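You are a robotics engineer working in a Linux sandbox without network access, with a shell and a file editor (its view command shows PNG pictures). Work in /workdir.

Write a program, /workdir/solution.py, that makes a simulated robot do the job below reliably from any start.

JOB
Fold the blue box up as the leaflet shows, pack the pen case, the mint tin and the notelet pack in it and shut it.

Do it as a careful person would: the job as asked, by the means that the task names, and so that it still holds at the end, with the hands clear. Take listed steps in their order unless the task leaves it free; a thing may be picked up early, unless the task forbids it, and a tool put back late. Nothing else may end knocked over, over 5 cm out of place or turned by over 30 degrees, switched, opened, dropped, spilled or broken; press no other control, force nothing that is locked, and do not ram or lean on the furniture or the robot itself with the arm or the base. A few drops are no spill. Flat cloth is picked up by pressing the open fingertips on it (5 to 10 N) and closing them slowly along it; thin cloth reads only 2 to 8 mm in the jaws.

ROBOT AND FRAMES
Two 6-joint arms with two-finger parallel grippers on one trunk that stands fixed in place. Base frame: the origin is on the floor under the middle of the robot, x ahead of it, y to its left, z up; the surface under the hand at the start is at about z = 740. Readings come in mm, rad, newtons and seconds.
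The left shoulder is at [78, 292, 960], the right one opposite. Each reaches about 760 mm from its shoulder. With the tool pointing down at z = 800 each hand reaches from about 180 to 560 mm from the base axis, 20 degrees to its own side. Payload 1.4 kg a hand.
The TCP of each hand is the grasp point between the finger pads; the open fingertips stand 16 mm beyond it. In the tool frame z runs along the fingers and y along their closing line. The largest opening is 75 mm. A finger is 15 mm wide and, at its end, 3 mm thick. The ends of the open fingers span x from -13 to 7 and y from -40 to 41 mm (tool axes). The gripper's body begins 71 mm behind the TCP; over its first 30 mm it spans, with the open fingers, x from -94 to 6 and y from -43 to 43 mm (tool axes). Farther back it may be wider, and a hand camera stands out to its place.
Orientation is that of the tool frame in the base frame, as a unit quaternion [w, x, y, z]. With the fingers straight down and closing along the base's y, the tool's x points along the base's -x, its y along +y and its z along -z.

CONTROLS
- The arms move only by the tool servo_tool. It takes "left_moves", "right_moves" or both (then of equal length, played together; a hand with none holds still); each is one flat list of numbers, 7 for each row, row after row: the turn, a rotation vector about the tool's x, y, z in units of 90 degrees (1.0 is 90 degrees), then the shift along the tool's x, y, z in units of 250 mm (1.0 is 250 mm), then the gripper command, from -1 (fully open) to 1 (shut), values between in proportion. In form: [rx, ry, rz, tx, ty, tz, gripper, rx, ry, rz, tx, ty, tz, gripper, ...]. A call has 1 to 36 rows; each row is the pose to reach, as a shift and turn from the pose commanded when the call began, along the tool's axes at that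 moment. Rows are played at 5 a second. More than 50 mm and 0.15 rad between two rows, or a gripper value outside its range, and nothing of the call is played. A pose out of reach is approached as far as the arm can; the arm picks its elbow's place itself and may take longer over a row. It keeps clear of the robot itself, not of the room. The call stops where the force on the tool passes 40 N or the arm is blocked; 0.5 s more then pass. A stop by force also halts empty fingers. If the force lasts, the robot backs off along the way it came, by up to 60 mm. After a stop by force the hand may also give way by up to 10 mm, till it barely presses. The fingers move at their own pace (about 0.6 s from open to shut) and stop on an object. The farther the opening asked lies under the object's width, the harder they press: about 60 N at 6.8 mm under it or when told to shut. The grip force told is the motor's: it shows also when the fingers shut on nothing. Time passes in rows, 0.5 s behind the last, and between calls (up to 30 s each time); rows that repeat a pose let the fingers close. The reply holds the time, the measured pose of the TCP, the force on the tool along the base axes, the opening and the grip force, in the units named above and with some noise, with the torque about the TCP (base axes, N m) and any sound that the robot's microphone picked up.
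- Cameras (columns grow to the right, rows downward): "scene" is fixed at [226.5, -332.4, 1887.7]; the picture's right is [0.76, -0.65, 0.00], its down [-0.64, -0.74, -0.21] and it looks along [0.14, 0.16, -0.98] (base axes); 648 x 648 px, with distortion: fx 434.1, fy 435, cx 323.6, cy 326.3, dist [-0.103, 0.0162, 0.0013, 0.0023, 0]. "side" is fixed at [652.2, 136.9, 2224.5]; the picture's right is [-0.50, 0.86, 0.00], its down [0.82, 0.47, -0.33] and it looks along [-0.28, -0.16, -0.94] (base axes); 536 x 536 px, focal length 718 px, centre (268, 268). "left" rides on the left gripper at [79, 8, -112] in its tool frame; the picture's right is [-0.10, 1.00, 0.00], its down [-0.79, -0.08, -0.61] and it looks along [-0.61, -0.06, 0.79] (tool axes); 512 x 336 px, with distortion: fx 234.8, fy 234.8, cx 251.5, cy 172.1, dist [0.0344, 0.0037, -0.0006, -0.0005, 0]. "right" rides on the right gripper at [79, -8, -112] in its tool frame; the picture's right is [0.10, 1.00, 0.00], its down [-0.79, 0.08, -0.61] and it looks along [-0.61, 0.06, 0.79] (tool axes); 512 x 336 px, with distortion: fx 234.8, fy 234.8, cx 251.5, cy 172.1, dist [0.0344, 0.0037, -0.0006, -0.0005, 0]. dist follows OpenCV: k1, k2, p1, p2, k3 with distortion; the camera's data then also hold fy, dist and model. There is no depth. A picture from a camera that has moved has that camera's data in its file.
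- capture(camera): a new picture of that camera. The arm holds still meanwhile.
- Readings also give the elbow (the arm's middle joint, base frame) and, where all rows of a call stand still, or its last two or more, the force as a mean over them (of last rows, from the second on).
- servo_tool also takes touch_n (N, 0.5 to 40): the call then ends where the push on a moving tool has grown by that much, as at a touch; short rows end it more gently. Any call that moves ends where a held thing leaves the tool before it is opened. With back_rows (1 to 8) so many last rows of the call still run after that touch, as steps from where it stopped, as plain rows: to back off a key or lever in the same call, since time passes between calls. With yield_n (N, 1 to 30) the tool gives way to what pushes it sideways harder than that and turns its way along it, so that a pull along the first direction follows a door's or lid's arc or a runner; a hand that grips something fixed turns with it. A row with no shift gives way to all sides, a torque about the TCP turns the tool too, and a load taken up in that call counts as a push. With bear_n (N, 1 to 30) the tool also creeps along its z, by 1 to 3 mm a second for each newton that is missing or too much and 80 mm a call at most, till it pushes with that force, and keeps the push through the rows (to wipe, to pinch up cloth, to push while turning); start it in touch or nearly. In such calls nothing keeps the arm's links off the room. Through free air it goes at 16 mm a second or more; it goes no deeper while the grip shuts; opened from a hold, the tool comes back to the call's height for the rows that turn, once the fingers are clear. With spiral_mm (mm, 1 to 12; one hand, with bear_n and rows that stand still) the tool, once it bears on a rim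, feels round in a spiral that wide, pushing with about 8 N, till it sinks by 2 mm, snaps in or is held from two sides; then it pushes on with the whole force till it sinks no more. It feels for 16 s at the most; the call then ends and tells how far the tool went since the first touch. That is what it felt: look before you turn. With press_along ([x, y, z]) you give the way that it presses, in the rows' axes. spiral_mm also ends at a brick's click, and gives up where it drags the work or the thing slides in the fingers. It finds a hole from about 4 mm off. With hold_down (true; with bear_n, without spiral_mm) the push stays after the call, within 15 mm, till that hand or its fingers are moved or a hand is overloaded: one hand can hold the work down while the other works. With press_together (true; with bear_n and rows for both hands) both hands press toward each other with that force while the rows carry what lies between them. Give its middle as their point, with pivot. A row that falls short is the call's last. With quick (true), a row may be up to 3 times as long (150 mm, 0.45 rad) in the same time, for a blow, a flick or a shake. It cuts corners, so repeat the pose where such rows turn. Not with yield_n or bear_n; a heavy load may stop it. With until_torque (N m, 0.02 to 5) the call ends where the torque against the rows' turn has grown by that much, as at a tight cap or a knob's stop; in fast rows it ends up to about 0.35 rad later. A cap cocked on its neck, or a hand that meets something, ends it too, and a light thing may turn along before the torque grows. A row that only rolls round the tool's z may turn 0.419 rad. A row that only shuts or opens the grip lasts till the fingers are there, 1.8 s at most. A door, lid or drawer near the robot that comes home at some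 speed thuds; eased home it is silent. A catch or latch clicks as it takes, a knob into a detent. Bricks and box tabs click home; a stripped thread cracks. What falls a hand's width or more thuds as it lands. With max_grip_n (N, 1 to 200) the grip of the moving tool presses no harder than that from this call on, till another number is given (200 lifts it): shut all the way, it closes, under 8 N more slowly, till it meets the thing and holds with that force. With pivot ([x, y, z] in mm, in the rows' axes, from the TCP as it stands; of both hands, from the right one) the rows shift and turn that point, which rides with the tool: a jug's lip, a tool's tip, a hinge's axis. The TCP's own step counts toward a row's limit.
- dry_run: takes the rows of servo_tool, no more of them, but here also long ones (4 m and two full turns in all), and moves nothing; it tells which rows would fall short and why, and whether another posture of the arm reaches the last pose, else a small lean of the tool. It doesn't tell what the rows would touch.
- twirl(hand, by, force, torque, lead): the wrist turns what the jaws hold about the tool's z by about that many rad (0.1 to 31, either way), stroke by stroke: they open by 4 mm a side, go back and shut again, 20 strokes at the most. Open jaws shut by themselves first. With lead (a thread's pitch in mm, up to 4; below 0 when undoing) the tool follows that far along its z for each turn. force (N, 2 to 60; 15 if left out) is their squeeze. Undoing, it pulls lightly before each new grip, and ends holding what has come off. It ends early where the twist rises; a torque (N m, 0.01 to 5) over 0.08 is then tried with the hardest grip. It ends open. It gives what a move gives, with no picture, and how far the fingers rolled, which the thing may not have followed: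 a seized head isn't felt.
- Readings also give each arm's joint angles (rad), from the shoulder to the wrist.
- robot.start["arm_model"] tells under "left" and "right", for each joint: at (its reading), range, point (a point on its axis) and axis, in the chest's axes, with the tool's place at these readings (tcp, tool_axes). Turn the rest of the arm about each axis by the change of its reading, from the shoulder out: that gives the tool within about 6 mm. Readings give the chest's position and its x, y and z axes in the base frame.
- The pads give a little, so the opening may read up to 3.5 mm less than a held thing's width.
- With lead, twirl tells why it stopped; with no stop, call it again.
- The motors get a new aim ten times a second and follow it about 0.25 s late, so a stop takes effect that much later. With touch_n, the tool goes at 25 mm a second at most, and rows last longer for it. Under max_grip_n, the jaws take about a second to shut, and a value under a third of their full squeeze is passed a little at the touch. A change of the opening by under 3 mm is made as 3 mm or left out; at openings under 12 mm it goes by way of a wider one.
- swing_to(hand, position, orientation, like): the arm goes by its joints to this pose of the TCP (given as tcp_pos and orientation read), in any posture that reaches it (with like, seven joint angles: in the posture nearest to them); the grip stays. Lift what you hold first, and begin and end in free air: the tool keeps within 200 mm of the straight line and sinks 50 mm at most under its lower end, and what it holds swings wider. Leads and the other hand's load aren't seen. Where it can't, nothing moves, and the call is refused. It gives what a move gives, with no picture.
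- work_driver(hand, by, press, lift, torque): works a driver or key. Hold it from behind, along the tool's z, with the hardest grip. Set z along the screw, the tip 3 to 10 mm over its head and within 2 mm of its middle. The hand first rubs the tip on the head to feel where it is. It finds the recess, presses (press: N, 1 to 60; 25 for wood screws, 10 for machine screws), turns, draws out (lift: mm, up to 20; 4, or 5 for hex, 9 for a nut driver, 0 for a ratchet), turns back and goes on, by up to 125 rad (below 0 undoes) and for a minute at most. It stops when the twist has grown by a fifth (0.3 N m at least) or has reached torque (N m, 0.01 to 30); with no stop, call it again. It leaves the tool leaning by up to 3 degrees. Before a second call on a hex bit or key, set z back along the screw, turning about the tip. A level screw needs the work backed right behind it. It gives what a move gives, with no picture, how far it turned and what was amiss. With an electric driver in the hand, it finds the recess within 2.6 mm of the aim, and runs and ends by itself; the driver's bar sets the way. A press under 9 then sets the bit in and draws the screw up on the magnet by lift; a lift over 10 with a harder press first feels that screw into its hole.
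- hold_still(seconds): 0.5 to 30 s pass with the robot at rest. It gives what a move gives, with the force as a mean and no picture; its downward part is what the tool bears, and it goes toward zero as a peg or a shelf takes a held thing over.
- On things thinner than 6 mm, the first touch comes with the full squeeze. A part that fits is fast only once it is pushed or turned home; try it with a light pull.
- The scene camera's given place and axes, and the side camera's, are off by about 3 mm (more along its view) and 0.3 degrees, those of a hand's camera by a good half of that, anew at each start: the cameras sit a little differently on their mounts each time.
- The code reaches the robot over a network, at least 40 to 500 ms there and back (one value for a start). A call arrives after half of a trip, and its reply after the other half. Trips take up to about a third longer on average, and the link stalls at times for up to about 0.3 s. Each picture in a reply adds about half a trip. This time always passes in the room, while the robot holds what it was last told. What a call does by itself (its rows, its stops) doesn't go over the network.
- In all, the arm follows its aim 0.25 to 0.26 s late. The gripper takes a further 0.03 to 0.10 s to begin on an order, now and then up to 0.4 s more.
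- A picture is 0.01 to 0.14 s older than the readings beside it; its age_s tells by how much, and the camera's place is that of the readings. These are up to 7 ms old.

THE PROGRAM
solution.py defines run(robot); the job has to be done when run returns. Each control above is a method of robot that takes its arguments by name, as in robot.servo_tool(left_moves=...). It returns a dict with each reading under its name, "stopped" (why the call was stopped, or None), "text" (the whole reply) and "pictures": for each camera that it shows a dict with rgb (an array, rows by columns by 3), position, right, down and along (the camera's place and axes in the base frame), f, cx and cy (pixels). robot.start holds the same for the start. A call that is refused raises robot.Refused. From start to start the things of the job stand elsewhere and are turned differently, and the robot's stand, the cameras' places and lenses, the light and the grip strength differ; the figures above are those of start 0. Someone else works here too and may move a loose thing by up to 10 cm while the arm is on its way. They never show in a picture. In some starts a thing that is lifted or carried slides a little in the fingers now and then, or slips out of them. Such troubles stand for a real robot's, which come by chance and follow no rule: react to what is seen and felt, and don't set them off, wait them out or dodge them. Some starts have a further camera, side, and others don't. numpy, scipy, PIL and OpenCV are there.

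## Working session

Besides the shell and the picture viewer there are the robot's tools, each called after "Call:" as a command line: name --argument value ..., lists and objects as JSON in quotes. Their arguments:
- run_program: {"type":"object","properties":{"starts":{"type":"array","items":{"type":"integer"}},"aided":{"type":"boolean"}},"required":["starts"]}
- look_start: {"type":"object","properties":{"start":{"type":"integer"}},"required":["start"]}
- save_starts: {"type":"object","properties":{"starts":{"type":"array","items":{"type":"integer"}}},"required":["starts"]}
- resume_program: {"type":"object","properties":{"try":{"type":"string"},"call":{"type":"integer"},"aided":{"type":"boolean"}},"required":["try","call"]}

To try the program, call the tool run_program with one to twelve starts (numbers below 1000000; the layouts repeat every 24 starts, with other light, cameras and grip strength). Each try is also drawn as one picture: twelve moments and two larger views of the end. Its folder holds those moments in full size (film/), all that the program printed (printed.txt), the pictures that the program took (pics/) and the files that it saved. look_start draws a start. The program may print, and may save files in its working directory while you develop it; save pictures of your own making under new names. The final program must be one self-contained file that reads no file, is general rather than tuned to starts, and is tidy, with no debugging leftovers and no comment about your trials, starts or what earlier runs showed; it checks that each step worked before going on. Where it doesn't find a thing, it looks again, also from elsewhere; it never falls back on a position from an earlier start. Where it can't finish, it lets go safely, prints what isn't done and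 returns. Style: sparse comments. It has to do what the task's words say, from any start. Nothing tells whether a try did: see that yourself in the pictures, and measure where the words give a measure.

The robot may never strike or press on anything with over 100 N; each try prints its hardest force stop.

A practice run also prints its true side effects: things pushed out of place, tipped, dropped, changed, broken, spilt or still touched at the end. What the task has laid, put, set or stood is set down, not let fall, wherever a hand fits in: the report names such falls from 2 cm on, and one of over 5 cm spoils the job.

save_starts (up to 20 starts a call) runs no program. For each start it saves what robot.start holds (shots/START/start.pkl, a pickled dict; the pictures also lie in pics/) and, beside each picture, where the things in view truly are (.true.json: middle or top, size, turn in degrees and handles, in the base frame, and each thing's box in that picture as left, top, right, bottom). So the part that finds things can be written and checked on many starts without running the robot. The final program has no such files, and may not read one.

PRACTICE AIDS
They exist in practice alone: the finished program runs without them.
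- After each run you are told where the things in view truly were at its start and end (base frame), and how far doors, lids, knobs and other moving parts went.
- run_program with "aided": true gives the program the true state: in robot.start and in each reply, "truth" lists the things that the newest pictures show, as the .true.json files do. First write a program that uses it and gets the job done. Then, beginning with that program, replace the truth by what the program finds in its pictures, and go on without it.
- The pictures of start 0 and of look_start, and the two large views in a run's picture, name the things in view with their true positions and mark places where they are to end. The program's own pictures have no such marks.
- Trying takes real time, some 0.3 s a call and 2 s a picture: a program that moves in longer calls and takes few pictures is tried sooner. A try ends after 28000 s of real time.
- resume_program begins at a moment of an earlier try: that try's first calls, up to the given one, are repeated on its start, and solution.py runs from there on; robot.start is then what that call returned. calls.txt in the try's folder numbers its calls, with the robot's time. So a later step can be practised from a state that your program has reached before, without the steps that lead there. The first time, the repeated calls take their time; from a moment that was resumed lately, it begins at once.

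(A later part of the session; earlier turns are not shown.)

```bash
cd /workdir && wc -l p*.py dv.py mock.py && cat p1.py p2.py
```

```text
  152 p1.py
  268 p2.py
  191 p3.py
  206 p4.py
  388 p5.py
  136 dv.py
   27 mock.py
 1368 total
import re
from collections import namedtuple
from contextlib import suppress
from functools import partial
from itertools import product

import cv2
import numpy as np
from scipy.ndimage import map_coordinates
from scipy.spatial import cKDTree

rad, deg, norm = np.radians, np.degrees, np.linalg.norm
X, Y, Z = np.eye(3)
ZERO = np.zeros(3)
TABLE = 740.0


class Failed(Exception):
    pass


def unit(v):
    return v / np.maximum(norm(v, axis=-1, keepdims=True), 1e-9)


def rotation(vector):
    return cv2.Rodrigues(np.array(vector, float))[0]


def turn(axis, degrees):
    return rotation(axis * rad(degrees))


def rotvec(R):
    v = np.array([R[2, 1] - R[1, 2], R[0, 2] - R[2, 0], R[1, 0] - R[0, 1]]) / 2
    if np.trace(R) < -0.9:
        return cv2.Rodrigues(np.ascontiguousarray(R))[0].ravel()
    return unit(v) * np.arctan2(norm(v), (np.trace(R) - 1) / 2)


# ---------------------------------------------------------------- arms

SIGN = {'left': 1, 'right': -1}
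OTHER = {'left': 'right', 'right': 'left'}
LOW = np.array([-2.583, -0.87, 0.49, -1.536, 0.035, -2.059])
HIGH = np.array([3.019, 2.059, 3.054, 1.536, 3.107, 2.059])
UPPER, FORE, BEND, WRIST = 264.0, 252.24, 0.24017, 74.0
TOOL = np.array([44.0, 0, 166.3])
TIP, PAD = np.array([0, 0, 16.0]), np.array([6, 0, 16.0])
STIFFNESS = np.array([80, 80, 80, 12, 10, 10]) * 1000.0
# Balls (x, y, z, radius in the tool frame) that enclose camera, wrist and gripper.
BULK = np.array([(81, 0, -116, 26), (-44, 0, -166, 48), (-44, 0, -120, 46), (-60, 0, -36, 25), (0, 0, 0, 20)]
                + [(x, y, -85, 22) for x in (-90, 0) for y in (-43, 43)])


def forward(hand, q):
    """TCP, tool axes, and a point and the axis of each joint."""
    s = SIGN[hand]
    heading = rotation(-s * q[0] * Z)
    across = heading[:, 1]
    base = np.array([60, 300.0 * s, 960])
    shoulder = base + 20 * heading[:, 0]
    elbow = shoulder + UPPER * heading @ rotation(q[1] * Y) @ Z
    wrist = elbow + FORE * heading @ rotation((q[1] + q[2] - BEND) * Y) @ Z
    link = heading @ rotation((q[1] + q[2] + q[3]) * Y)
    centre = wrist + WRIST * link[:, 2]
    R = link @ rotation(-s * (q[4] - np.pi / 2) * X) @ rotation(-s * q[5] * Z)
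    points = np.array([base, shoulder, elbow, wrist, centre, centre])
    axes = np.array([-s * Z, across, across, across, -s * link[:, 0], -s * R[:, 2]])
    return centre + R @ TOOL, R, points, axes


def inverse(hand, p, R):
    """Joint angles for one pose of the TCP, or for an array of poses."""
    s = SIGN[hand]
    x, y, z = (p - R @ TOOL - [60, 300.0 * s, 960]).T
    heading = np.arctan2(y, x)
    ahead = np.cos(heading) * R.T[:, 0] + np.sin(heading) * R.T[:, 1]
    aside = np.cos(heading) * R.T[2, 1] - np.sin(heading) * R.T[2, 0]
    pitch = np.arctan2(ahead[2], R.T[2, 2]) % (2 * np.pi)
    front = np.cos(pitch) * ahead - np.sin(pitch) * R.T[:, 2]
    r, z = np.hypot(x, y) - 20 - WRIST * np.sin(pitch), z - WRIST * np.cos(pitch)
    elbow = np.arccos(np.clip((r * r + z * z - UPPER ** 2 - FORE ** 2) / (2 * UPPER * FORE), -1, 1))
    lift = np.arctan2(r, z) - np.arctan2(FORE * np.sin(elbow), UPPER + FORE * np.cos(elbow))
    return np.array([-s * heading, lift, elbow + BEND, pitch - lift - elbow - BEND,
                     np.pi / 2 + s * np.arcsin(np.clip(aside, -1, 1)), s * np.arctan2(front[1], front[0])]).T


def margin(q):
    return deg(np.minimum(q - LOW, HIGH - q).min(-1))


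def shelf_gap(centres):
    d = np.stack([centres[..., 0] - 160, abs(centres[..., 1]) - 435, abs(centres[..., 2] - 841) - 21], -1)
    return (norm(np.maximum(d, 0), axis=-1) - BULK[:, 3]).min(-1)


def tool(camera_side, lean=0):
    """Fingers down, the camera toward `camera_side`, the wrist leaning to that side."""
    x = unit(camera_side)
    return np.array([x, np.cross(-Z, x), -Z]).T @ turn(Y, -lean)


class Aim(namedtuple('Aim', 'point R width at force', defaults=(TIP, ZERO))):
    """The tool's point `at` is to lie at `point` and push there with `force`."""

    def joints(self, hand):
        return inverse(hand, self.point - self.R @ self.at, self.R)

    def bulk(self):
        return self.point[..., None, :] + (BULK[:, :3] - self.at) @ self.R.swapaxes(-1, -2)

    def ease(self, hand):
        """Room to spare: degrees at the joints' stops, or half the millimetres to the shelf and the table."""
        bulk = self.bulk()
        height = (bulk[..., :3, 2] - BULK[:3, 3]).min(-1) - TABLE
        return np.minimum(margin(self.joints(hand)), np.minimum(shelf_gap(bulk), height) / 2)

    def toward(self, other, t):
        mixed = [a + (b - a) * t for a, b in zip(self, other)]
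        return Aim(*mixed)._replace(R=self.R @ rotation(rotvec(self.R.T @ other.R) * t))

    def but(self, shift=0, **changes):
        return self._replace(**{'point': self.point + shift, **changes})


class Frame(namedtuple('Frame', 'origin R')):
    """A place and axes, or an array of them; the axes may be mirrored."""

    def point(self, p):
        return self.origin + np.asarray(p, float) @ self.R.swapaxes(-1, -2)

    def local(self, p):
        return (p - self.origin) @ self.R

    def aim(self, p, R, width, at=PAD, force=ZERO):
        mirror = np.array([1, np.linalg.det(self.R.reshape(-1, 3, 3)[0]).round(), 1])
        return Aim(self.point(p), self.R @ R * mirror, width, at * mirror, self.R @ force)

    def child(self, p, R):
        return Frame(self.point(p), self.R @ R)

    def hinged(self, pivot, axis, degrees):
        T = turn(axis, degrees)
        return self.child(pivot - T @ pivot, T)


HOME = Frame(ZERO, np.eye(3))


def stacked(frames):
    return Frame(*map(np.array, zip(*frames)))


# ---------------------------------------------------------------- the box

def across(*half):
    return list(half) + [(-u, v) for u, v in half[::-1]]


def panels():
    """name: (parent, a point of the crease, its axis, convex pieces), on the flat blank.

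    x runs along the front wall toward the robot, y from the front wall to the lid.
    """
    table = {
        'base': (None, None, None, [across((96.5, -91.6), (96.5, 91.6))]),
        'front': ('base', (0, -91.6), -X, [across((96.8, -139.6), (96.8, -91.6))]),
        'top': ('front', (0, -139.6), -X, [across((94, -146.5), (94, -139.6))]),
        'inner': ('top', (0, -146.5), -X, [across((90.5, -193.3), (94, -146.5))]),
        'back': ('base', (0, 91.6), X, [across((96.5, 91.6), (96.5, 139.6))]),
        'lid': ('back', (0, 139.6), X, [across((92.1, 139.6), (92.1, 312.7))]),
        'flap': ('lid', (0, 312.7), X, [across((87, 312.7), (75, 352.7))])}
    for s in (1, -1):
        def piece(*corners):
            return [[(s * u, v) for u, v in corners]]
        table['inner'][3].extend(piece((36.5, -193.3), (37.5, -196.5), (69.5, -196.5), (70.5, -193.3)))
        table['side', s] = 'base', (s * 96.5, 0), -s * Y, piece((96.5, -88.3), (144.5, -88.3), (144.5, 88.3), (96.5, 88.3))
        table['wing', s] = 'lid', (s * 92.1, 0), -s * Y, piece(
            (92.1, 147), (100, 148.5), (108, 154), (117, 164), (125, 177), (132, 190), (132, 291), (92.1, 306))
        for e, end in ((1, 143.7), (-1, 148.3)):
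            table['ear', s, e] = ('side', s), (0, e * 88.3), e * X, piece(
                (99.6, e * 88.3), (99.6, e * end), (132.5, e * end), (142.8, e * (end - 19.5)), (142.8, e * 88.3))
    return table


PANELS = panels()
CARD = 3.0


def standing(x, y, yaw, mirror):
    flip = np.array([1, mirror, 1])
    return Frame(np.array([x, y, TABLE]) * flip, flip[:, None] * turn(Z, yaw))


def panel(box, name, angles):
    parent, crease, axis, _ = PANELS[name]
    if parent is None:
        return box
    frame = panel(box, parent, angles)
    return frame.hinged(np.array([*crease, CARD / 2]), axis, angles[name]) if name in angles else frame


def wireframe():
    """Corners of each panel, and samples of its edges as (corner, next corner, share of the way, piece)."""
    corners, samples, first = {}, [], 0
    for name, (*_, pieces) in PANELS.items():
        corners[name] = np.array([(u, v, z) for piece in pieces for z in (0, CARD) for u, v in piece])
        for piece in pieces:
            n = len(piece)
            for face, k in product((0, n), range(n)):
                count = int(norm(np.subtract(piece[k], piece[k - 1])) / 3) + 1
                samples += [(first + face + k, first + face + (k - 1) % n, t, first) for t in np.linspace(0, 1, count + 1)]
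            first += 2 * n
    a, b, share, piece = np.array(samples).T
    return corners, a.astype(int), b.astype(int), share[:, None], [np.flatnonzero(piece == p) for p in set(piece)]


CORNERS, EDGE_FROM, EDGE_TO, EDGE_SHARE, PIECES = wireframe()


def corners(box, angles):
    return np.concatenate([panel(box, name, angles).point(CORNERS[name]) for name in PANELS])


def along_edges(points):
    return points[EDGE_FROM] + (points[EDGE_TO] - points[EDGE_FROM]) * EDGE_SHARE


def drawn(pixels, shape, shown=None):
    mask = np.zeros(shape, np.uint8)
    for piece in PIECES:
        piece = piece if shown is None else piece[shown[piece]]
        if len(piece) > 2:
            cv2.fillConvexPoly(mask, cv2.convexHull(np.int32(pixels[piece] * 16)), 1, shift=4)
    return mask


# ---------------------------------------------------------------- pictures

ITEMS = {'pen case': ((140, 40), (17, 35)), 'mint tin': ((75, 45), (55, 90)), 'notelet pack': ((80, 50), (-9, 9))}
ITEM_HEIGHT = 20
CELL = 2.5
MAP = np.stack(np.meshgrid(np.arange(0, 1100, CELL), np.arange(-750, 750, CELL), [TABLE]), -1)[:, :, 0]


def sample(image, pixels):
    return map_coordinates(image, [pixels[..., 1], pixels[..., 0]], order=1, mode='nearest')


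def to_cells(points):
    return (points - MAP[0, 0])[..., :2] / CELL


def from_cells(cells):
    return MAP[0, 0] + np.append(cells, 0) * CELL


class View:
    """One picture, with the points where the blue card's outline shows against the table."""

    def __init__(self, camera, picture, joints=None):
        self.camera, self.joints = camera, joints
        self.rgb = cv2.GaussianBlur(np.float32(picture['rgb']), (0, 0), 0.8)
        self.focal = np.array([picture['f'], picture.get('fy', picture['f'])])
        self.centre = np.array([picture['cx'], picture['cy']])
        self.dist = np.array(picture.get('dist', np.zeros(5)), float)
        u, _, vt = np.linalg.svd(np.array([picture[axis] for axis in ('right', 'down', 'along')]).T)
        self.given = Frame(np.array(picture['position'], float), u @ vt)
        red, green, blue = cv2.split(self.rgb)
        self.blue = (blue - red) / (blue + red + 10)
        self.card = (self.blue > 0.14) & (blue > green)
        self.rays, self.outward = self.outline(red)

    def outline(self, red):
        rings = cv2.findContours(np.uint8(self.card), cv2.RETR_EXTERNAL, cv2.CHAIN_APPROX_NONE)[0]
        p = np.concatenate([np.zeros((1, 2))] + [ring[::3, 0] for ring in rings if len(ring) > 30])
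        n = unit(np.stack([sample(cv2.Sobel(red, -1, *order), p) for order in ((1, 0), (0, 1))], -1))
        outside, inside = sample(red, p + 4 * n), sample(red, p - 2 * n)
        clear = (outside > 1.9 * inside) & (outside > 50) & (p > 4).all(1) & (p + 5 < red.shape[::-1]).all(1)
        steps = np.arange(-3, 5.1, 0.5)
        rise = np.diff(sample(red, p[:, None] + n[:, None] * steps[:, None])).clip(1e-3) ** 3
        p = p + n * (rise @ (steps[1:] - 0.25) / rise.sum(1))[:, None]
        flat = cv2.undistortPoints(((p - self.centre) / self.focal)[:, None], np.eye(3), self.dist)[:, 0]
        return np.c_[flat, np.ones(len(p))][clear], n[clear]

    def frame(self, state):
        """Where the camera truly is, after the errors of its mount and of the arm that carries it."""
        error = state.get(('mount', self.camera), np.zeros(6))
        origin, R = self.given.point(error[:3]), self.given.R @ rotation(rad(error[3:]))
        if ('arm', self.camera) in state:
            p0, R0 = forward(self.camera, self.joints)[:2]
            p1, R1 = forward(self.camera, self.joints + rad(state['arm', self.camera]))[:2]
            origin, R = p1 + R1 @ R0.T @ (origin - p0), R1 @ R0.T @ R
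        return Frame(origin, R)

    def pixels(self, state, points):
        x, y, z = np.moveaxis(self.frame(state).local(points), -1, 0)
        x, y = x / z.clip(1), y / z.clip(1)
        k1, k2, p1, p2, k3 = self.dist
        r = x * x + y * y
        gain = 1 + r * (k1 + r * (k2 + r * k3)) + 2 * p1 * y + 2 * p2 * x
        pixels = np.stack([x * gain + p2 * r, y * gain + p1 * r], -1) * self.focal + self.centre
        return np.where(r[..., None] < 1.3 * norm(self.centre / self.focal) ** 2, pixels, -9)

    def from_above(self, state, image, height=0):
        return cv2.remap(np.float32(image), np.float32(self.pixels(state, MAP + height * Z)), None, cv2.INTER_LINEAR)

    def match(self, points):
        """For each outline point the nearest edge of the model's silhouette, and how far off it is."""
        places = along_edges(points)
        shown = places[:, 2] > 20
        pixels = places[:, :2] / places[:, 2:].clip(20) * self.focal + self.centre + 60
        size = np.array(self.blue.shape) + 120
        mask = drawn(2 * pixels, 2 * size, shown)
        normal = unit(np.cross(points[EDGE_FROM], points[EDGE_TO])[:, :2])
        side = sample(mask, 2 * pixels - 2 * normal).astype(int) - sample(mask, 2 * pixels + 2 * normal)
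        rim = np.flatnonzero(shown & (side != 0) & (pixels > 0).all(1) & (pixels < size[::-1]).all(1))
        if not len(rim):
            return np.zeros(len(self.rays), int), np.full(len(self.rays), 1e3)
        seen = self.rays[:, :2] * self.focal + self.centre + 60
        tree = cKDTree(np.c_[pixels, 12 * normal * side[:, None]][rim])
        nearest = rim[tree.query(np.c_[seen, 12 * self.outward])[1]]
        return nearest, norm(pixels[nearest] - seen, axis=1)

    def misfit(self, points, edges):
        lines = np.cross(points[EDGE_FROM[edges]], points[EDGE_TO[edges]])
        return (lines * self.rays).sum(1) / norm(lines[:, :2], axis=1).clip(1e-6) * self.focal[0]


def box_frame(state):
    return standing(*state['place'], state['mirror'])


def fit(state, views, spread, scales=(20, 14, 10, 7, 5, 4, 3, 2.5, 2, 2)):
    """Adjust the entries named in `spread` till the model's outline lies on the pictures' outlines.

    Returns the new state, and for each picture the distances of its outline points from the model.
    """
    cuts = np.cumsum([np.size(s) for s in spread.values()])

    def changed(x):
        parts = zip(spread.items(), np.split(x, cuts[:-1]))
        return {**state, **{key: state.get(key, 0) + part.reshape(np.shape(s)) * s for (key, s), part in parts}}

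    def seen(x):
        now = changed(x)
        points = corners(box_frame(now), now)
        return [view.frame(now).local(points) for view in views]

    def misfits(x):
        return np.concatenate([view.misfit(points, match[0]) for view, points, match in zip(views, seen(x), matches)])

    x = np.zeros(cuts[-1])
    for scale in scales:
        matches = [view.match(points) for view, points in zip(views, seen(x))]
        weight = np.concatenate([0.2 / scale / (1 + (off / (1.5 * scale)) ** 2) ** 2 for _, off in matches])
        r = misfits(x)
        J = np.array([misfits(x + step) - r for step in np.eye(len(x)) * 1e-3]) * 1e3
        x -= np.linalg.solve(J * weight @ J.T + np.eye(len(x)), J * weight @ r + x)
    return changed(x), [view.match(points)[1] for view, points in zip(views, seen(x))]


def search_box(state, views):
    """The box's place, looked for all over the table in pictures of one camera."""
    card, bright = np.any([(view.card, view.rgb[..., 0] > 80) for view in views], 0)
    score = views[0].from_above(state, np.where(card, 1, -0.5 * bright))[::2, ::2]
    eye = views[0].frame(state).origin - box_frame(state).origin
    shape, half, best = along_edges(corners(HOME, state)), 78, (-1, None)
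    for yaw in range(0, 360, 4):
        points = shape @ standing(0, 0, yaw, state['mirror']).R.T
        points = eye + (points - eye) * eye[2] / (eye[2] - points[:, 2:])
        mask = drawn(points[:, :2] / (2 * CELL) + half, (2 * half + 1,) * 2)
        template = np.float32(2.0 * mask - cv2.dilate(mask, np.ones((7, 7))))
        _, share, _, cell = cv2.minMaxLoc(cv2.filter2D(score, -1, template / mask.sum(), borderType=cv2.BORDER_CONSTANT))
        if share > best[0]:
            x, y, _ = from_cells(2 * np.array(cell))
            best = share, np.array([x, y * state['mirror'], yaw])
    return best[1]


def find_item(state, view, name, level=0):
    """The frame of the item (x along it) that lies `level` over the table, and by how much its size is off."""
    size, (low, high) = ITEMS[name]
    hue, saturation, value = cv2.split(cv2.cvtColor(np.uint8(view.rgb), cv2.COLOR_RGB2HSV))
    colour = ((hue.astype(int) - low) % 180 <= high - low) & (saturation > (130 if low == 17 else 55)) & (value > 30)
    colour = cv2.morphologyEx(np.uint8(colour), cv2.MORPH_OPEN, np.ones((3, 3)))
    footprint = np.uint8(np.minimum(*[view.from_above(state, colour, level + h) for h in (8, ITEM_HEIGHT)]) > 0.5)
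    best = None, np.inf
    for ring in cv2.findContours(cv2.morphologyEx(footprint, cv2.MORPH_CLOSE, np.ones((7, 7))),
                                 cv2.RETR_EXTERNAL, cv2.CHAIN_APPROX_NONE)[0]:
        centre, sides, angle = cv2.minAreaRect(ring)
        error = abs(np.sort(sides)[::-1] * CELL + 1 - size).max()
        if cv2.contourArea(ring) * CELL ** 2 > 400 and error < best[1]:
            best = Frame(from_cells(centre), turn(Z, angle + 90 * (sides[0] < sides[1]))), error
    return best


def find_leaflet(state, views):
    """The middle of the leaflet's foot (x pointing behind it) and its half width, by its blue drawings."""
    blank = along_edges(corners(box_frame(state), state))
    ink = np.any([(view.blue > np.median(view.blue[view.rgb[..., 0] > 80]) + 0.11)
                  & (view.rgb[..., 2] > 0.9 * view.rgb[..., 1]) for view in views], 0)
    ink = np.uint8(views[0].from_above(state, ink) > 0.5)
    ink &= 1 - cv2.dilate(drawn(to_cells(blank), ink.shape), np.ones((9, 9)))
    points = MAP[(cv2.morphologyEx(ink, cv2.MORPH_OPEN, np.ones((5, 5))) > 0) & (MAP[..., 0] > blank[:, 0].mean() + 100)]
    if len(points) < 300:
        return Frame(X * (blank[:, 0].max() + 50), np.eye(3)), 600
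    R = max((turn(Z, a) for a in range(-35, 36)), key=lambda R: (np.bincount(np.int32(points @ R[:, 0] / 8 + 99)) ** 2).sum())
    low, high = np.percentile(points @ R, [0.3, 99.7], axis=0)
    return Frame(R @ [low[0] - 15, (low[1] + high[1]) / 2, TABLE], R), (high[1] - low[1]) / 2 + 25


def find_table_edge(state, view):
    """The x of the table's near edge, or of whatever hides it."""
    grey = np.log(view.from_above(state, view.rgb[..., 0]) + 10)[abs(MAP[:, 0, 1]) < 450]
    x, step = MAP[0, 2:-2, 0], grey[:, 4:] - grey[:, :-4]
    middle = corners(box_frame(state), state)[:, 0].mean()
    sharp = ((step > 0.1) & (grey[:, :-4] > 2.4)).mean(0) > 0.33
    return x[sharp & (x < middle - 50)].max(initial=100) - CELL
```

```bash
cd /workdir && cat p3.py
```

```text
# ---------------------------------------------------------------- moving

class Arms:
    def __init__(self, robot):
        self.robot, self.reply = robot, robot.start
        self.state = {('arm', hand): np.zeros(6) for hand in SIGN}
        self.sent, self.aim, self.trim, self.clicks = {}, {}, {}, 0
        for hand in SIGN:
            self.adopt(hand, self.width(hand))

    def joints(self, hand):
        return np.delete(self.reply[hand + '_joint angles'], 2)

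    def width(self, hand):
        return self.reply[hand + '_gripper_width']

    def pose(self, hand):
        return Frame(*forward(hand, self.joints(hand) + rad(self.state['arm', hand]))[:2])

    def lag(self, hand):
        return self.pose(hand).point(self.aim[hand].at) - self.aim[hand].point

    def adopt(self, hand, width):
        self.sent[hand], self.trim[hand] = self.joints(hand), ZERO
        self.aim[hand] = self.pose(hand).aim(TIP, np.eye(3), width, TIP)

    def settle(self, hand):
        """Make up, from now on, for what the joints' friction has left of the last move."""
        self.trim[hand] = (self.trim[hand] - 0.8 * self.lag(hand)).clip(-8, 8)

    def command(self, hand, aim):
        """Joint angles that lie beyond the aim by as much as the soft joints give under its force."""
        q = aim.but(self.trim[hand]).joints(hand)
        points, axes = forward(hand, q)[2:]
        return q + np.cross(axes, aim.point - points) @ aim.force / STIFFNESS - rad(self.state['arm', hand])

    def rows(self, paths, step, swing):
        rows, now = [], {hand: self.aim[hand] for hand in paths}
        for k in range(max(map(len, paths.values()))):
            goal = {hand: path[min(k, len(path) - 1)] for hand, path in paths.items()}
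            count = 1
            for hand, b in goal.items():
                a = now[hand]
                poses = [forward(hand, self.command(hand, a.toward(b, t)))[:2] for t in np.linspace(0, 1, 5)]
                for (p0, R0), (p1, R1) in zip(poses, poses[1:]):
                    count = max(count, norm(p1 - p0) * 4 / 35, norm(rotvec(R0.T @ R1)) * 4 / 0.125)
                count = max(count, norm(b.point - a.point - a.R @ (b.at - a.at)) / step,
                            deg(norm(rotvec(a.R.T @ b.R))) / swing)
            count = int(np.ceil(count))
            rows += [{hand: now[hand].toward(goal[hand], i / count) for hand in paths} for i in range(1, count + 1)]
            now = goal
        return rows

    def play(self, rows, options):
        moves = {}
        for hand in rows[0]:
            start, flat = Frame(*forward(hand, self.sent[hand])[:2]), []
            for row in rows:
                self.aim[hand], self.sent[hand] = row[hand], self.command(hand, row[hand]).clip(LOW + 0.01, HIGH - 0.01)
                p, R = forward(hand, self.sent[hand])[:2]
                grip = np.clip(1 - row[hand].width / 37.5, -1, 1)
                flat += [*rotvec(start.R.T @ R) / (np.pi / 2), *start.local(p) / 250, grip]
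            moves[hand + '_moves'] = [float(value) for value in flat]
        self.reply = self.robot.servo_tool(**moves, **options)
        self.clicks += self.reply['text'].count('click')

    def move(self, paths, step=35, swing=8, rest=0, carrying=False, **options):
        """Play {hand: [Aim, ...]}. Card that slips off a finger does not end it, unless it is being carried."""
        rows = self.rows(paths, step, swing)
        rows += rows[-1:] * rest
        if min(margin(aim.joints(hand)) for row in rows for hand, aim in row.items()) < -6:
            raise Failed('a pose is out of reach')
        while rows:
            self.play(rows[:36], options)
            stopped, text, meant = self.reply['stopped'], self.reply['text'], dict(self.aim)
            if not stopped and 'out of reach' not in text:
                rows = rows[36:]
                continue
            for hand in SIGN if stopped else paths:
                self.adopt(hand, meant[hand].width)
            if carrying or 'left the tool' not in text:
                raise Failed(stopped or 'the arm fell short')
            rows = [{**meant, **row} for row in rows[int(re.search(r'row (\d+)', text)[1]) - 1:] or rows[-1:]]
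            rows[:1] = self.rows({hand: [aim] for hand, aim in rows[0].items()}, step, swing)

    def go(self, hand, *aims, **options):
        self.move({hand: aims}, **options)

    def wait(self, seconds):
        self.reply = self.robot.hold_still(seconds=seconds)

    def route(self, hand, aim, obstacles, balls=BULK):
        """A way by the joints, raised where the fingertips would sink or the balls would touch an obstacle."""
        now, way, heights = self.aim[hand], [], []
        qa, qb = now.joints(hand), aim.joints(hand)
        for t in np.linspace(0, 1, int(max(abs(qb - qa).max() / 0.22, norm(aim.point - now.point) / 55)) + 2)[1:-1]:
            between, pose = now.toward(aim, t), Frame(*forward(hand, qa + (qb - qa) * t)[:2])
            way.append(between.but(R=pose.R, point=pose.point(between.at)))
            x, y, z = (obstacles[:, None] - pose.point(balls[:, :3])).T
            reach = (balls[:, 3:] + 12) ** 2 - x * x - y * y
            lift = (z + np.sqrt(reach.clip(0)))[reach > 0].max(initial=-np.inf)
            heights.append(max(between.point[2], way[-1].point[2] + lift))
        self.trim[hand] = ZERO
        return [a.but(Z * (max(heights[max(k - 1, 0):k + 2]) - a.point[2])) for k, a in enumerate(way)] + [aim]

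    def view(self, camera):
        picture = self.robot.capture(camera=camera)['pictures'][camera]
        return View(camera, picture, self.joints(camera) if camera in SIGN else None)


# ---------------------------------------------------------------- poses, on one box or on an array of them

# Places in a cross-section are complex numbers, y + iz.
FRONT, BACK, WALL, LID = -91.6 + 1.5j, 91.6 + 1.5j, 48, 173.1
FORE_FINGER, HIND_FINGER = 1, -1
SHUT = dict.fromkeys(list(PANELS)[1:], 90)
SLOTS = {'pen case': (0, 42, 0), 'mint tin': (-42, -28, 90), 'notelet pack': (42, -28, 90)}
GRASPS = list(product((0, 12, -12), (0, 15, -15, 28, -32)))
Fold = namedtuple('Fold', 'panel ways start end away grip')


def arc(degrees):
    return np.exp(1j * rad(degrees))


def tip(frame, place, tilt=0, width=0, finger=0, push=0, lean=15, x=10):
    """One fingertip, or the middle of both, in a cross-section; the jaws close in that plane."""
    return frame.aim([x, place.real, place.imag], turn(X, tilt) @ tool(X, lean), width,
                     PAD + finger * width / 2 * Y, np.array([0, push.real, push.imag]))


def side_crease(s, camera, v, box):
    return box.child([s * 96.5, v, 0], np.array([camera * Y, -s * X, Z]).T)


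def top_crease(box):
    return box.child([0, -145, 0], np.eye(3))


def on_side(crease, lean, box, angle=90, away=0):
    return tip(crease(box), 1.5j - (14 + away) * arc(-angle), 90 - angle, push=-4j * (angle > 125), lean=lean)


def on_ear(s, e, flip, lean, box, angle, away=0):
    along = turn(Z, s * e * angle) @ (e * Y)
    return box.aim([s * 97.5, e * 88.3, 24 + away] + along * (36 + 6 * flip), tool(along * flip, lean), 0)


def on_front(box, away=0):
    return tip(box, complex(-88.2, 22 + away))


def on_wing(s, lean, angles, box, angle, away=0):
    R = np.array([-s * X, -s * Z, -Y]).T @ turn(Y, -lean)
    return panel(box, ('wing', s), {**angles, ('wing', s): angle}).aim([s * 110, 278 + away, 1.5], R, 0)


def on_lid(back, lid, place):
    return BACK + WALL * arc(back) + place * arc(back + lid)


def on_flap(x, lean, angles, box, angle, away=0):
    """The lid is drawn down as the flap turns, which keeps the forearm off the tray."""
    back, lid = [np.interp(angle, (75, 135), (angles[name], low)) for name, low in (('back', 26), ('lid', -3))]
    return tip(box, on_lid(back, lid, LID + (12 + away) * arc(angle)), back + lid + angle - 90, lean=lean, x=x)


def under_lid(box, back, lid, place, tilt, width=0, force=0):
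    return tip(box, on_lid(back, lid, place - 1.5j), tilt, width, HIND_FINGER, 1j * force * arc(back + lid))


def astride(box, lid, flap, on_top, below, push=0):
    """One finger on the lid and one on its flap, so far from the crease between them."""
    hind, fore = on_lid(90, lid, LID - on_top - 1.5j), on_lid(90, lid, LID + (below - 1.5j) * arc(flap))
    return tip(box, hind, np.angle(hind - fore, deg=True), abs(hind - fore), HIND_FINGER, push, x=-20)


def on_item(tilt, lean, flip, item, away=0):
    return item.aim([0, 0, 5 + abs(tilt) / 3 + away], turn(Z, flip) @ turn(X, tilt) @ tool(X, lean), 0, TIP)


def balls_of(name):
    length, width = ITEMS[name][0]
    return np.array([(x * (length - width) / 2, 0, 0, 0.65 * width) for x in np.linspace(-1, 1, 4)])


def stages(fold, box, pose):
    return ([pose(box, angle, fold.away) for angle in (fold.start, 85)]
            + [pose(box, angle) for angle in np.linspace(fold.start, fold.end, 5)])
```

```bash
cd /workdir && cat p4.py
```

```text
# ---------------------------------------------------------------- finding and holding

PLACE = np.array([20, 20, 5])
STANCES = (250, 330), (330, 150), (400, 420)


class Bench(Arms):
    def __init__(self, robot):
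        super().__init__(robot)
        self.state.update(mirror=1, place=np.array([400.0, 0, 180]))
        self.leaflet, self.leaflet_width = Frame(X * 700, np.eye(3)), 600
        self.items, self.sideways = {}, 540

    @property
    def box(self):
        return box_frame(self.state)

    def at(self, place):
        return standing(*place, self.state['mirror'])

    def room(self, points, radius=0):
        """How far points keep from the leaflet, which leans back, and from the ends of the table."""
        x, y, z = np.moveaxis(self.leaflet.local(points), -1, 0)
        gap = np.maximum(0.87 * -x + 0.45 * z, abs(y) - self.leaflet_width)
        return (np.minimum(gap, self.sideways - abs(points[..., 1])) - radius).min(-1)

    def ease(self, hand, *aims):
        def own_side(aim):
            return (aim.bulk()[..., 1] * SIGN[hand]).min(-1) + 220
        return np.min([(aim.ease(hand), self.room(aim.bulk(), BULK[:, 3]) / 2, own_side(aim) / 2) for aim in aims], (0, 1))

    def choose(self, ways, aims):
        """The first of (hand, pose) whose aims are well within reach, else the least cramped."""
        ease = [min(self.ease(hand, *aims(pose)), 10) for hand, pose in ways]
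        if max(ease, default=-9) < -2:
            raise Failed('no hand reaches it')
        return ways[np.argmax(ease)]

    def obstacles(self):
        tops = [item.point(balls_of(name)[:, :3] + [0, y, ITEM_HEIGHT]) for name, item in self.items.items() for y in (-20, 20)]
        return np.concatenate([along_edges(corners(self.box, self.state))[::3], *tops])

    def travel(self, hand, aim, balls=BULK, **options):
        self.go(hand, *self.route(hand, aim, self.obstacles(), balls), **options)

    def park(self, *hands, stance=STANCES[0]):
        x, y = stance
        self.move({hand: self.route(hand, Aim(np.array([x, y * SIGN[hand], 950]), tool(-X), 75), self.obstacles())
                   for hand in hands})

    def let_go(self, hand, opening=24, away=70):
        aim = self.aim[hand].but(force=ZERO)
        wide = aim.but(width=min(self.width(hand) + opening, 75))
        self.go(hand, aim, wide, rest=2 * (opening > 0))
        self.go(hand, wide.but(-away * unit(aim.R @ [0.1, 0, 1] - 0.3 * Z)), step=25)

    def withdraw(self):
        for hand in SIGN:
            with suppress(Failed):
                self.let_go(hand)
        for hand in SIGN:
            with suppress(Failed):
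                self.park(hand)

    def agreement(self, state, views, offs):
        """The share of the blue outline in front of the leaflet that the model explains."""
        explained = []
        for view, off in zip(views, offs):
            eye, R = view.frame(state)
            rays = view.rays @ R.T
            spots = eye + rays * (eye[2] - TABLE) / (-rays[:, 2:]).clip(0.01)
            explained += list(off[(self.room(spots[:, None]) > 0) | (off < 4)] < 4)
        return sum(explained) / (len(explained) + 8)

    def believe(self, views, spread, **guess):
        state, offs = fit({**self.state, **guess}, views, spread)
        agrees = self.agreement(state, views, offs) > 0.55
        if agrees:
            self.state.update(state)
        return agrees

    def spread(self, loose=()):
        return {'place': PLACE, **{name: 15 if name in loose else 1.5 for name in PANELS if name in self.state}}

    def look(self, hand, loose=()):
        if not self.believe([self.view(hand), self.view('scene')], self.spread(loose)):
            raise Failed('the box does not look as it should')

    def find_box(self):
        views = []
        for stance in STANCES[1], STANCES[0], STANCES[2]:
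            self.park(*SIGN, stance=stance)
            views.append(self.view('scene'))
            if views[1:] and self.believe(views, self.spread(), place=search_box(self.state, views)):
                return views
        raise Failed('the box is not to be seen')

    def locate(self, name):
        found = []
        for stance in STANCES:
            self.park(*SIGN, stance=stance)
            for camera in sorted(self.robot.start['pictures'], key=lambda camera: camera in SIGN):
                found.append(find_item(self.state, self.view(camera), name))
                if found[-1][1] < 14:
                    return found[-1][0]
        item, error = min(found, key=lambda find: find[1])
        if error > 45:
            raise Failed(f'the {name} is not to be seen')
        return item

    def approach(self, hand, hover, loose=()):
        """Go to hover(box), and look from there till the box is where it was thought to be."""
        for _ in range(3):
            self.travel(hand, hover(self.box))
            self.look(hand, loose)
            if norm(hover(self.box).point - self.aim[hand].point) < 20:
                return self.go(hand, hover(self.box))
        raise Failed('the box keeps moving')

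    def check_grip(self, hand, thickness):
        if not thickness - 2.2 - thickness / 12 < self.width(hand) < thickness + 4:
            raise Failed('the fingers do not hold it')

    def pinch(self, hand, pose, away, force, thickness=CARD, opening=56, loose=()):
        self.approach(hand, lambda box: pose(box, away=away).but(width=opening), loose)
        self.go(hand, pose(self.box, away=8).but(width=opening), step=22, max_grip_n=force)
        self.settle(hand)
        self.go(hand, pose(self.box).but(width=opening), pose(self.box), rest=2)
        self.check_grip(hand, thickness)

    def hold_down(self, hand, v, force):
        def pose(box, height, push=0):
            return tip(box, complex(v, CARD + height), -20 * np.sign(v), push=-1j * push)
        if not self.aim[hand].force.any():
            self.approach(hand, partial(pose, height=75))
            self.go(hand, pose(self.box, 8), step=28)
            self.go(hand, pose(self.box, -2), pose(self.box, 0, force), step=6)

    def hold_tray(self):
        if not self.aim[self.front].force.any():
            self.pinch(self.front, on_front, 60, 200, thickness=9, opening=36)
        self.go(self.front, on_front(self.box).but(force=-6 * Z))

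    def release(self, hand):
        if self.aim[hand].force.any():
            self.let_go(hand, opening=24 * (self.width(hand) > 1.5))

    def drag(self, hand, pose, goal):
        self.go(hand, *[pose(self.at(place)) for place in np.linspace(self.state['place'], goal, 4)],
                step=18, swing=4, carrying=True)
        self.state['place'] = goal

    def grasp_ease(self, hand, grasp, item):
        return np.maximum(*[self.ease(hand, on_item(*grasp, flip, item), on_item(*grasp, flip, item, 70)) for flip in (0, 180)])

    def pick(self, name, goal=None):
        """Take the item in a way that also suits its goal; returns the hand and its tilt and lean."""
        width = ITEMS[name][0][1]
        item = self.items.pop(name, None) or self.locate(name)
        for _ in range(4):
            hands = sorted(SIGN, key=lambda hand: -SIGN[hand] * item.origin[1])
            ways = [(hand, partial(on_item, *grasp, flip)) for grasp in GRASPS for hand in hands for flip in (0, 180)
                    if goal is None or self.grasp_ease(hand, grasp, goal) > 6]
            hand, pose = self.choose(ways, lambda pose: [pose(item), pose(item, 70)])
            self.travel(hand, pose(item, 70).but(width=width + 25))
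            before, (item, error) = item, find_item(self.state, self.view(hand), name)
            if error > 45:
                raise Failed(f'the {name} has gone')
            if norm(item.origin - before.origin) < 15 and abs(item.R[:, 0] @ before.R[:, 0]) > 0.95:
                break
        else:
            raise Failed(f'the {name} keeps moving')
        item = item.hinged(ZERO, Z, 180 * (item.R[:, 0] @ before.R[:, 0] < 0))
        self.go(hand, *[pose(item, away).but(width=width + 25) for away in (60, 24)], step=22, max_grip_n=35)
        self.settle(hand)
        self.go(hand, pose(item).but(width=width + 25), step=12)
        if self.lag(hand)[2] > 6:
            raise Failed(f'the fingers do not get round the {name}')
        self.go(hand, pose(item), rest=2)
        self.check_grip(hand, width)
        self.go(hand, pose(item, 20), step=12, carrying=True)
        return hand, pose.args[:2]

    def put(self, name, hand, grasp, spot, away):
        """Set the item down at spot(box), coming down from so far above."""
        width = ITEMS[name][0][1]
        pose = self.choose([(hand, partial(on_item, *grasp, flip)) for flip in (0, 180)],
                           lambda pose: [pose(spot(self.box)), pose(spot(self.box), away)])[1]
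        self.travel(hand, pose(spot(self.box), away), np.r_[BULK, balls_of(name)], step=28, carrying=True)
        self.check_grip(hand, width)
        view = self.view(hand)
        self.believe([view, self.view('scene')], self.spread())
        held, error = find_item(self.state, view, name, away)
        slid = (held.origin - self.pose(hand).point(TIP)) * [1, 1, 0] if error < 10 else ZERO
        self.go(hand, *[pose(spot(self.box), height).but(-slid) for height in (away, min(away, 24))], step=18, carrying=True)
        self.settle(hand)
        self.go(hand, pose(spot(self.box), -1).but(-slid), step=8, carrying=True)
        self.go(hand, self.aim[hand].but(width=width + 12), rest=2)
        self.go(hand, self.aim[hand].but(80 * Z), step=20)
        self.go(hand, self.aim[hand].but(width=75))
        item, error = find_item(self.state, self.view(hand), name)
        if error > 14 or norm((item.origin - spot(self.box).origin)[:2]) > 14:
            raise Failed(f'the {name} does not lie where it should')
        self.items[name] = item
```

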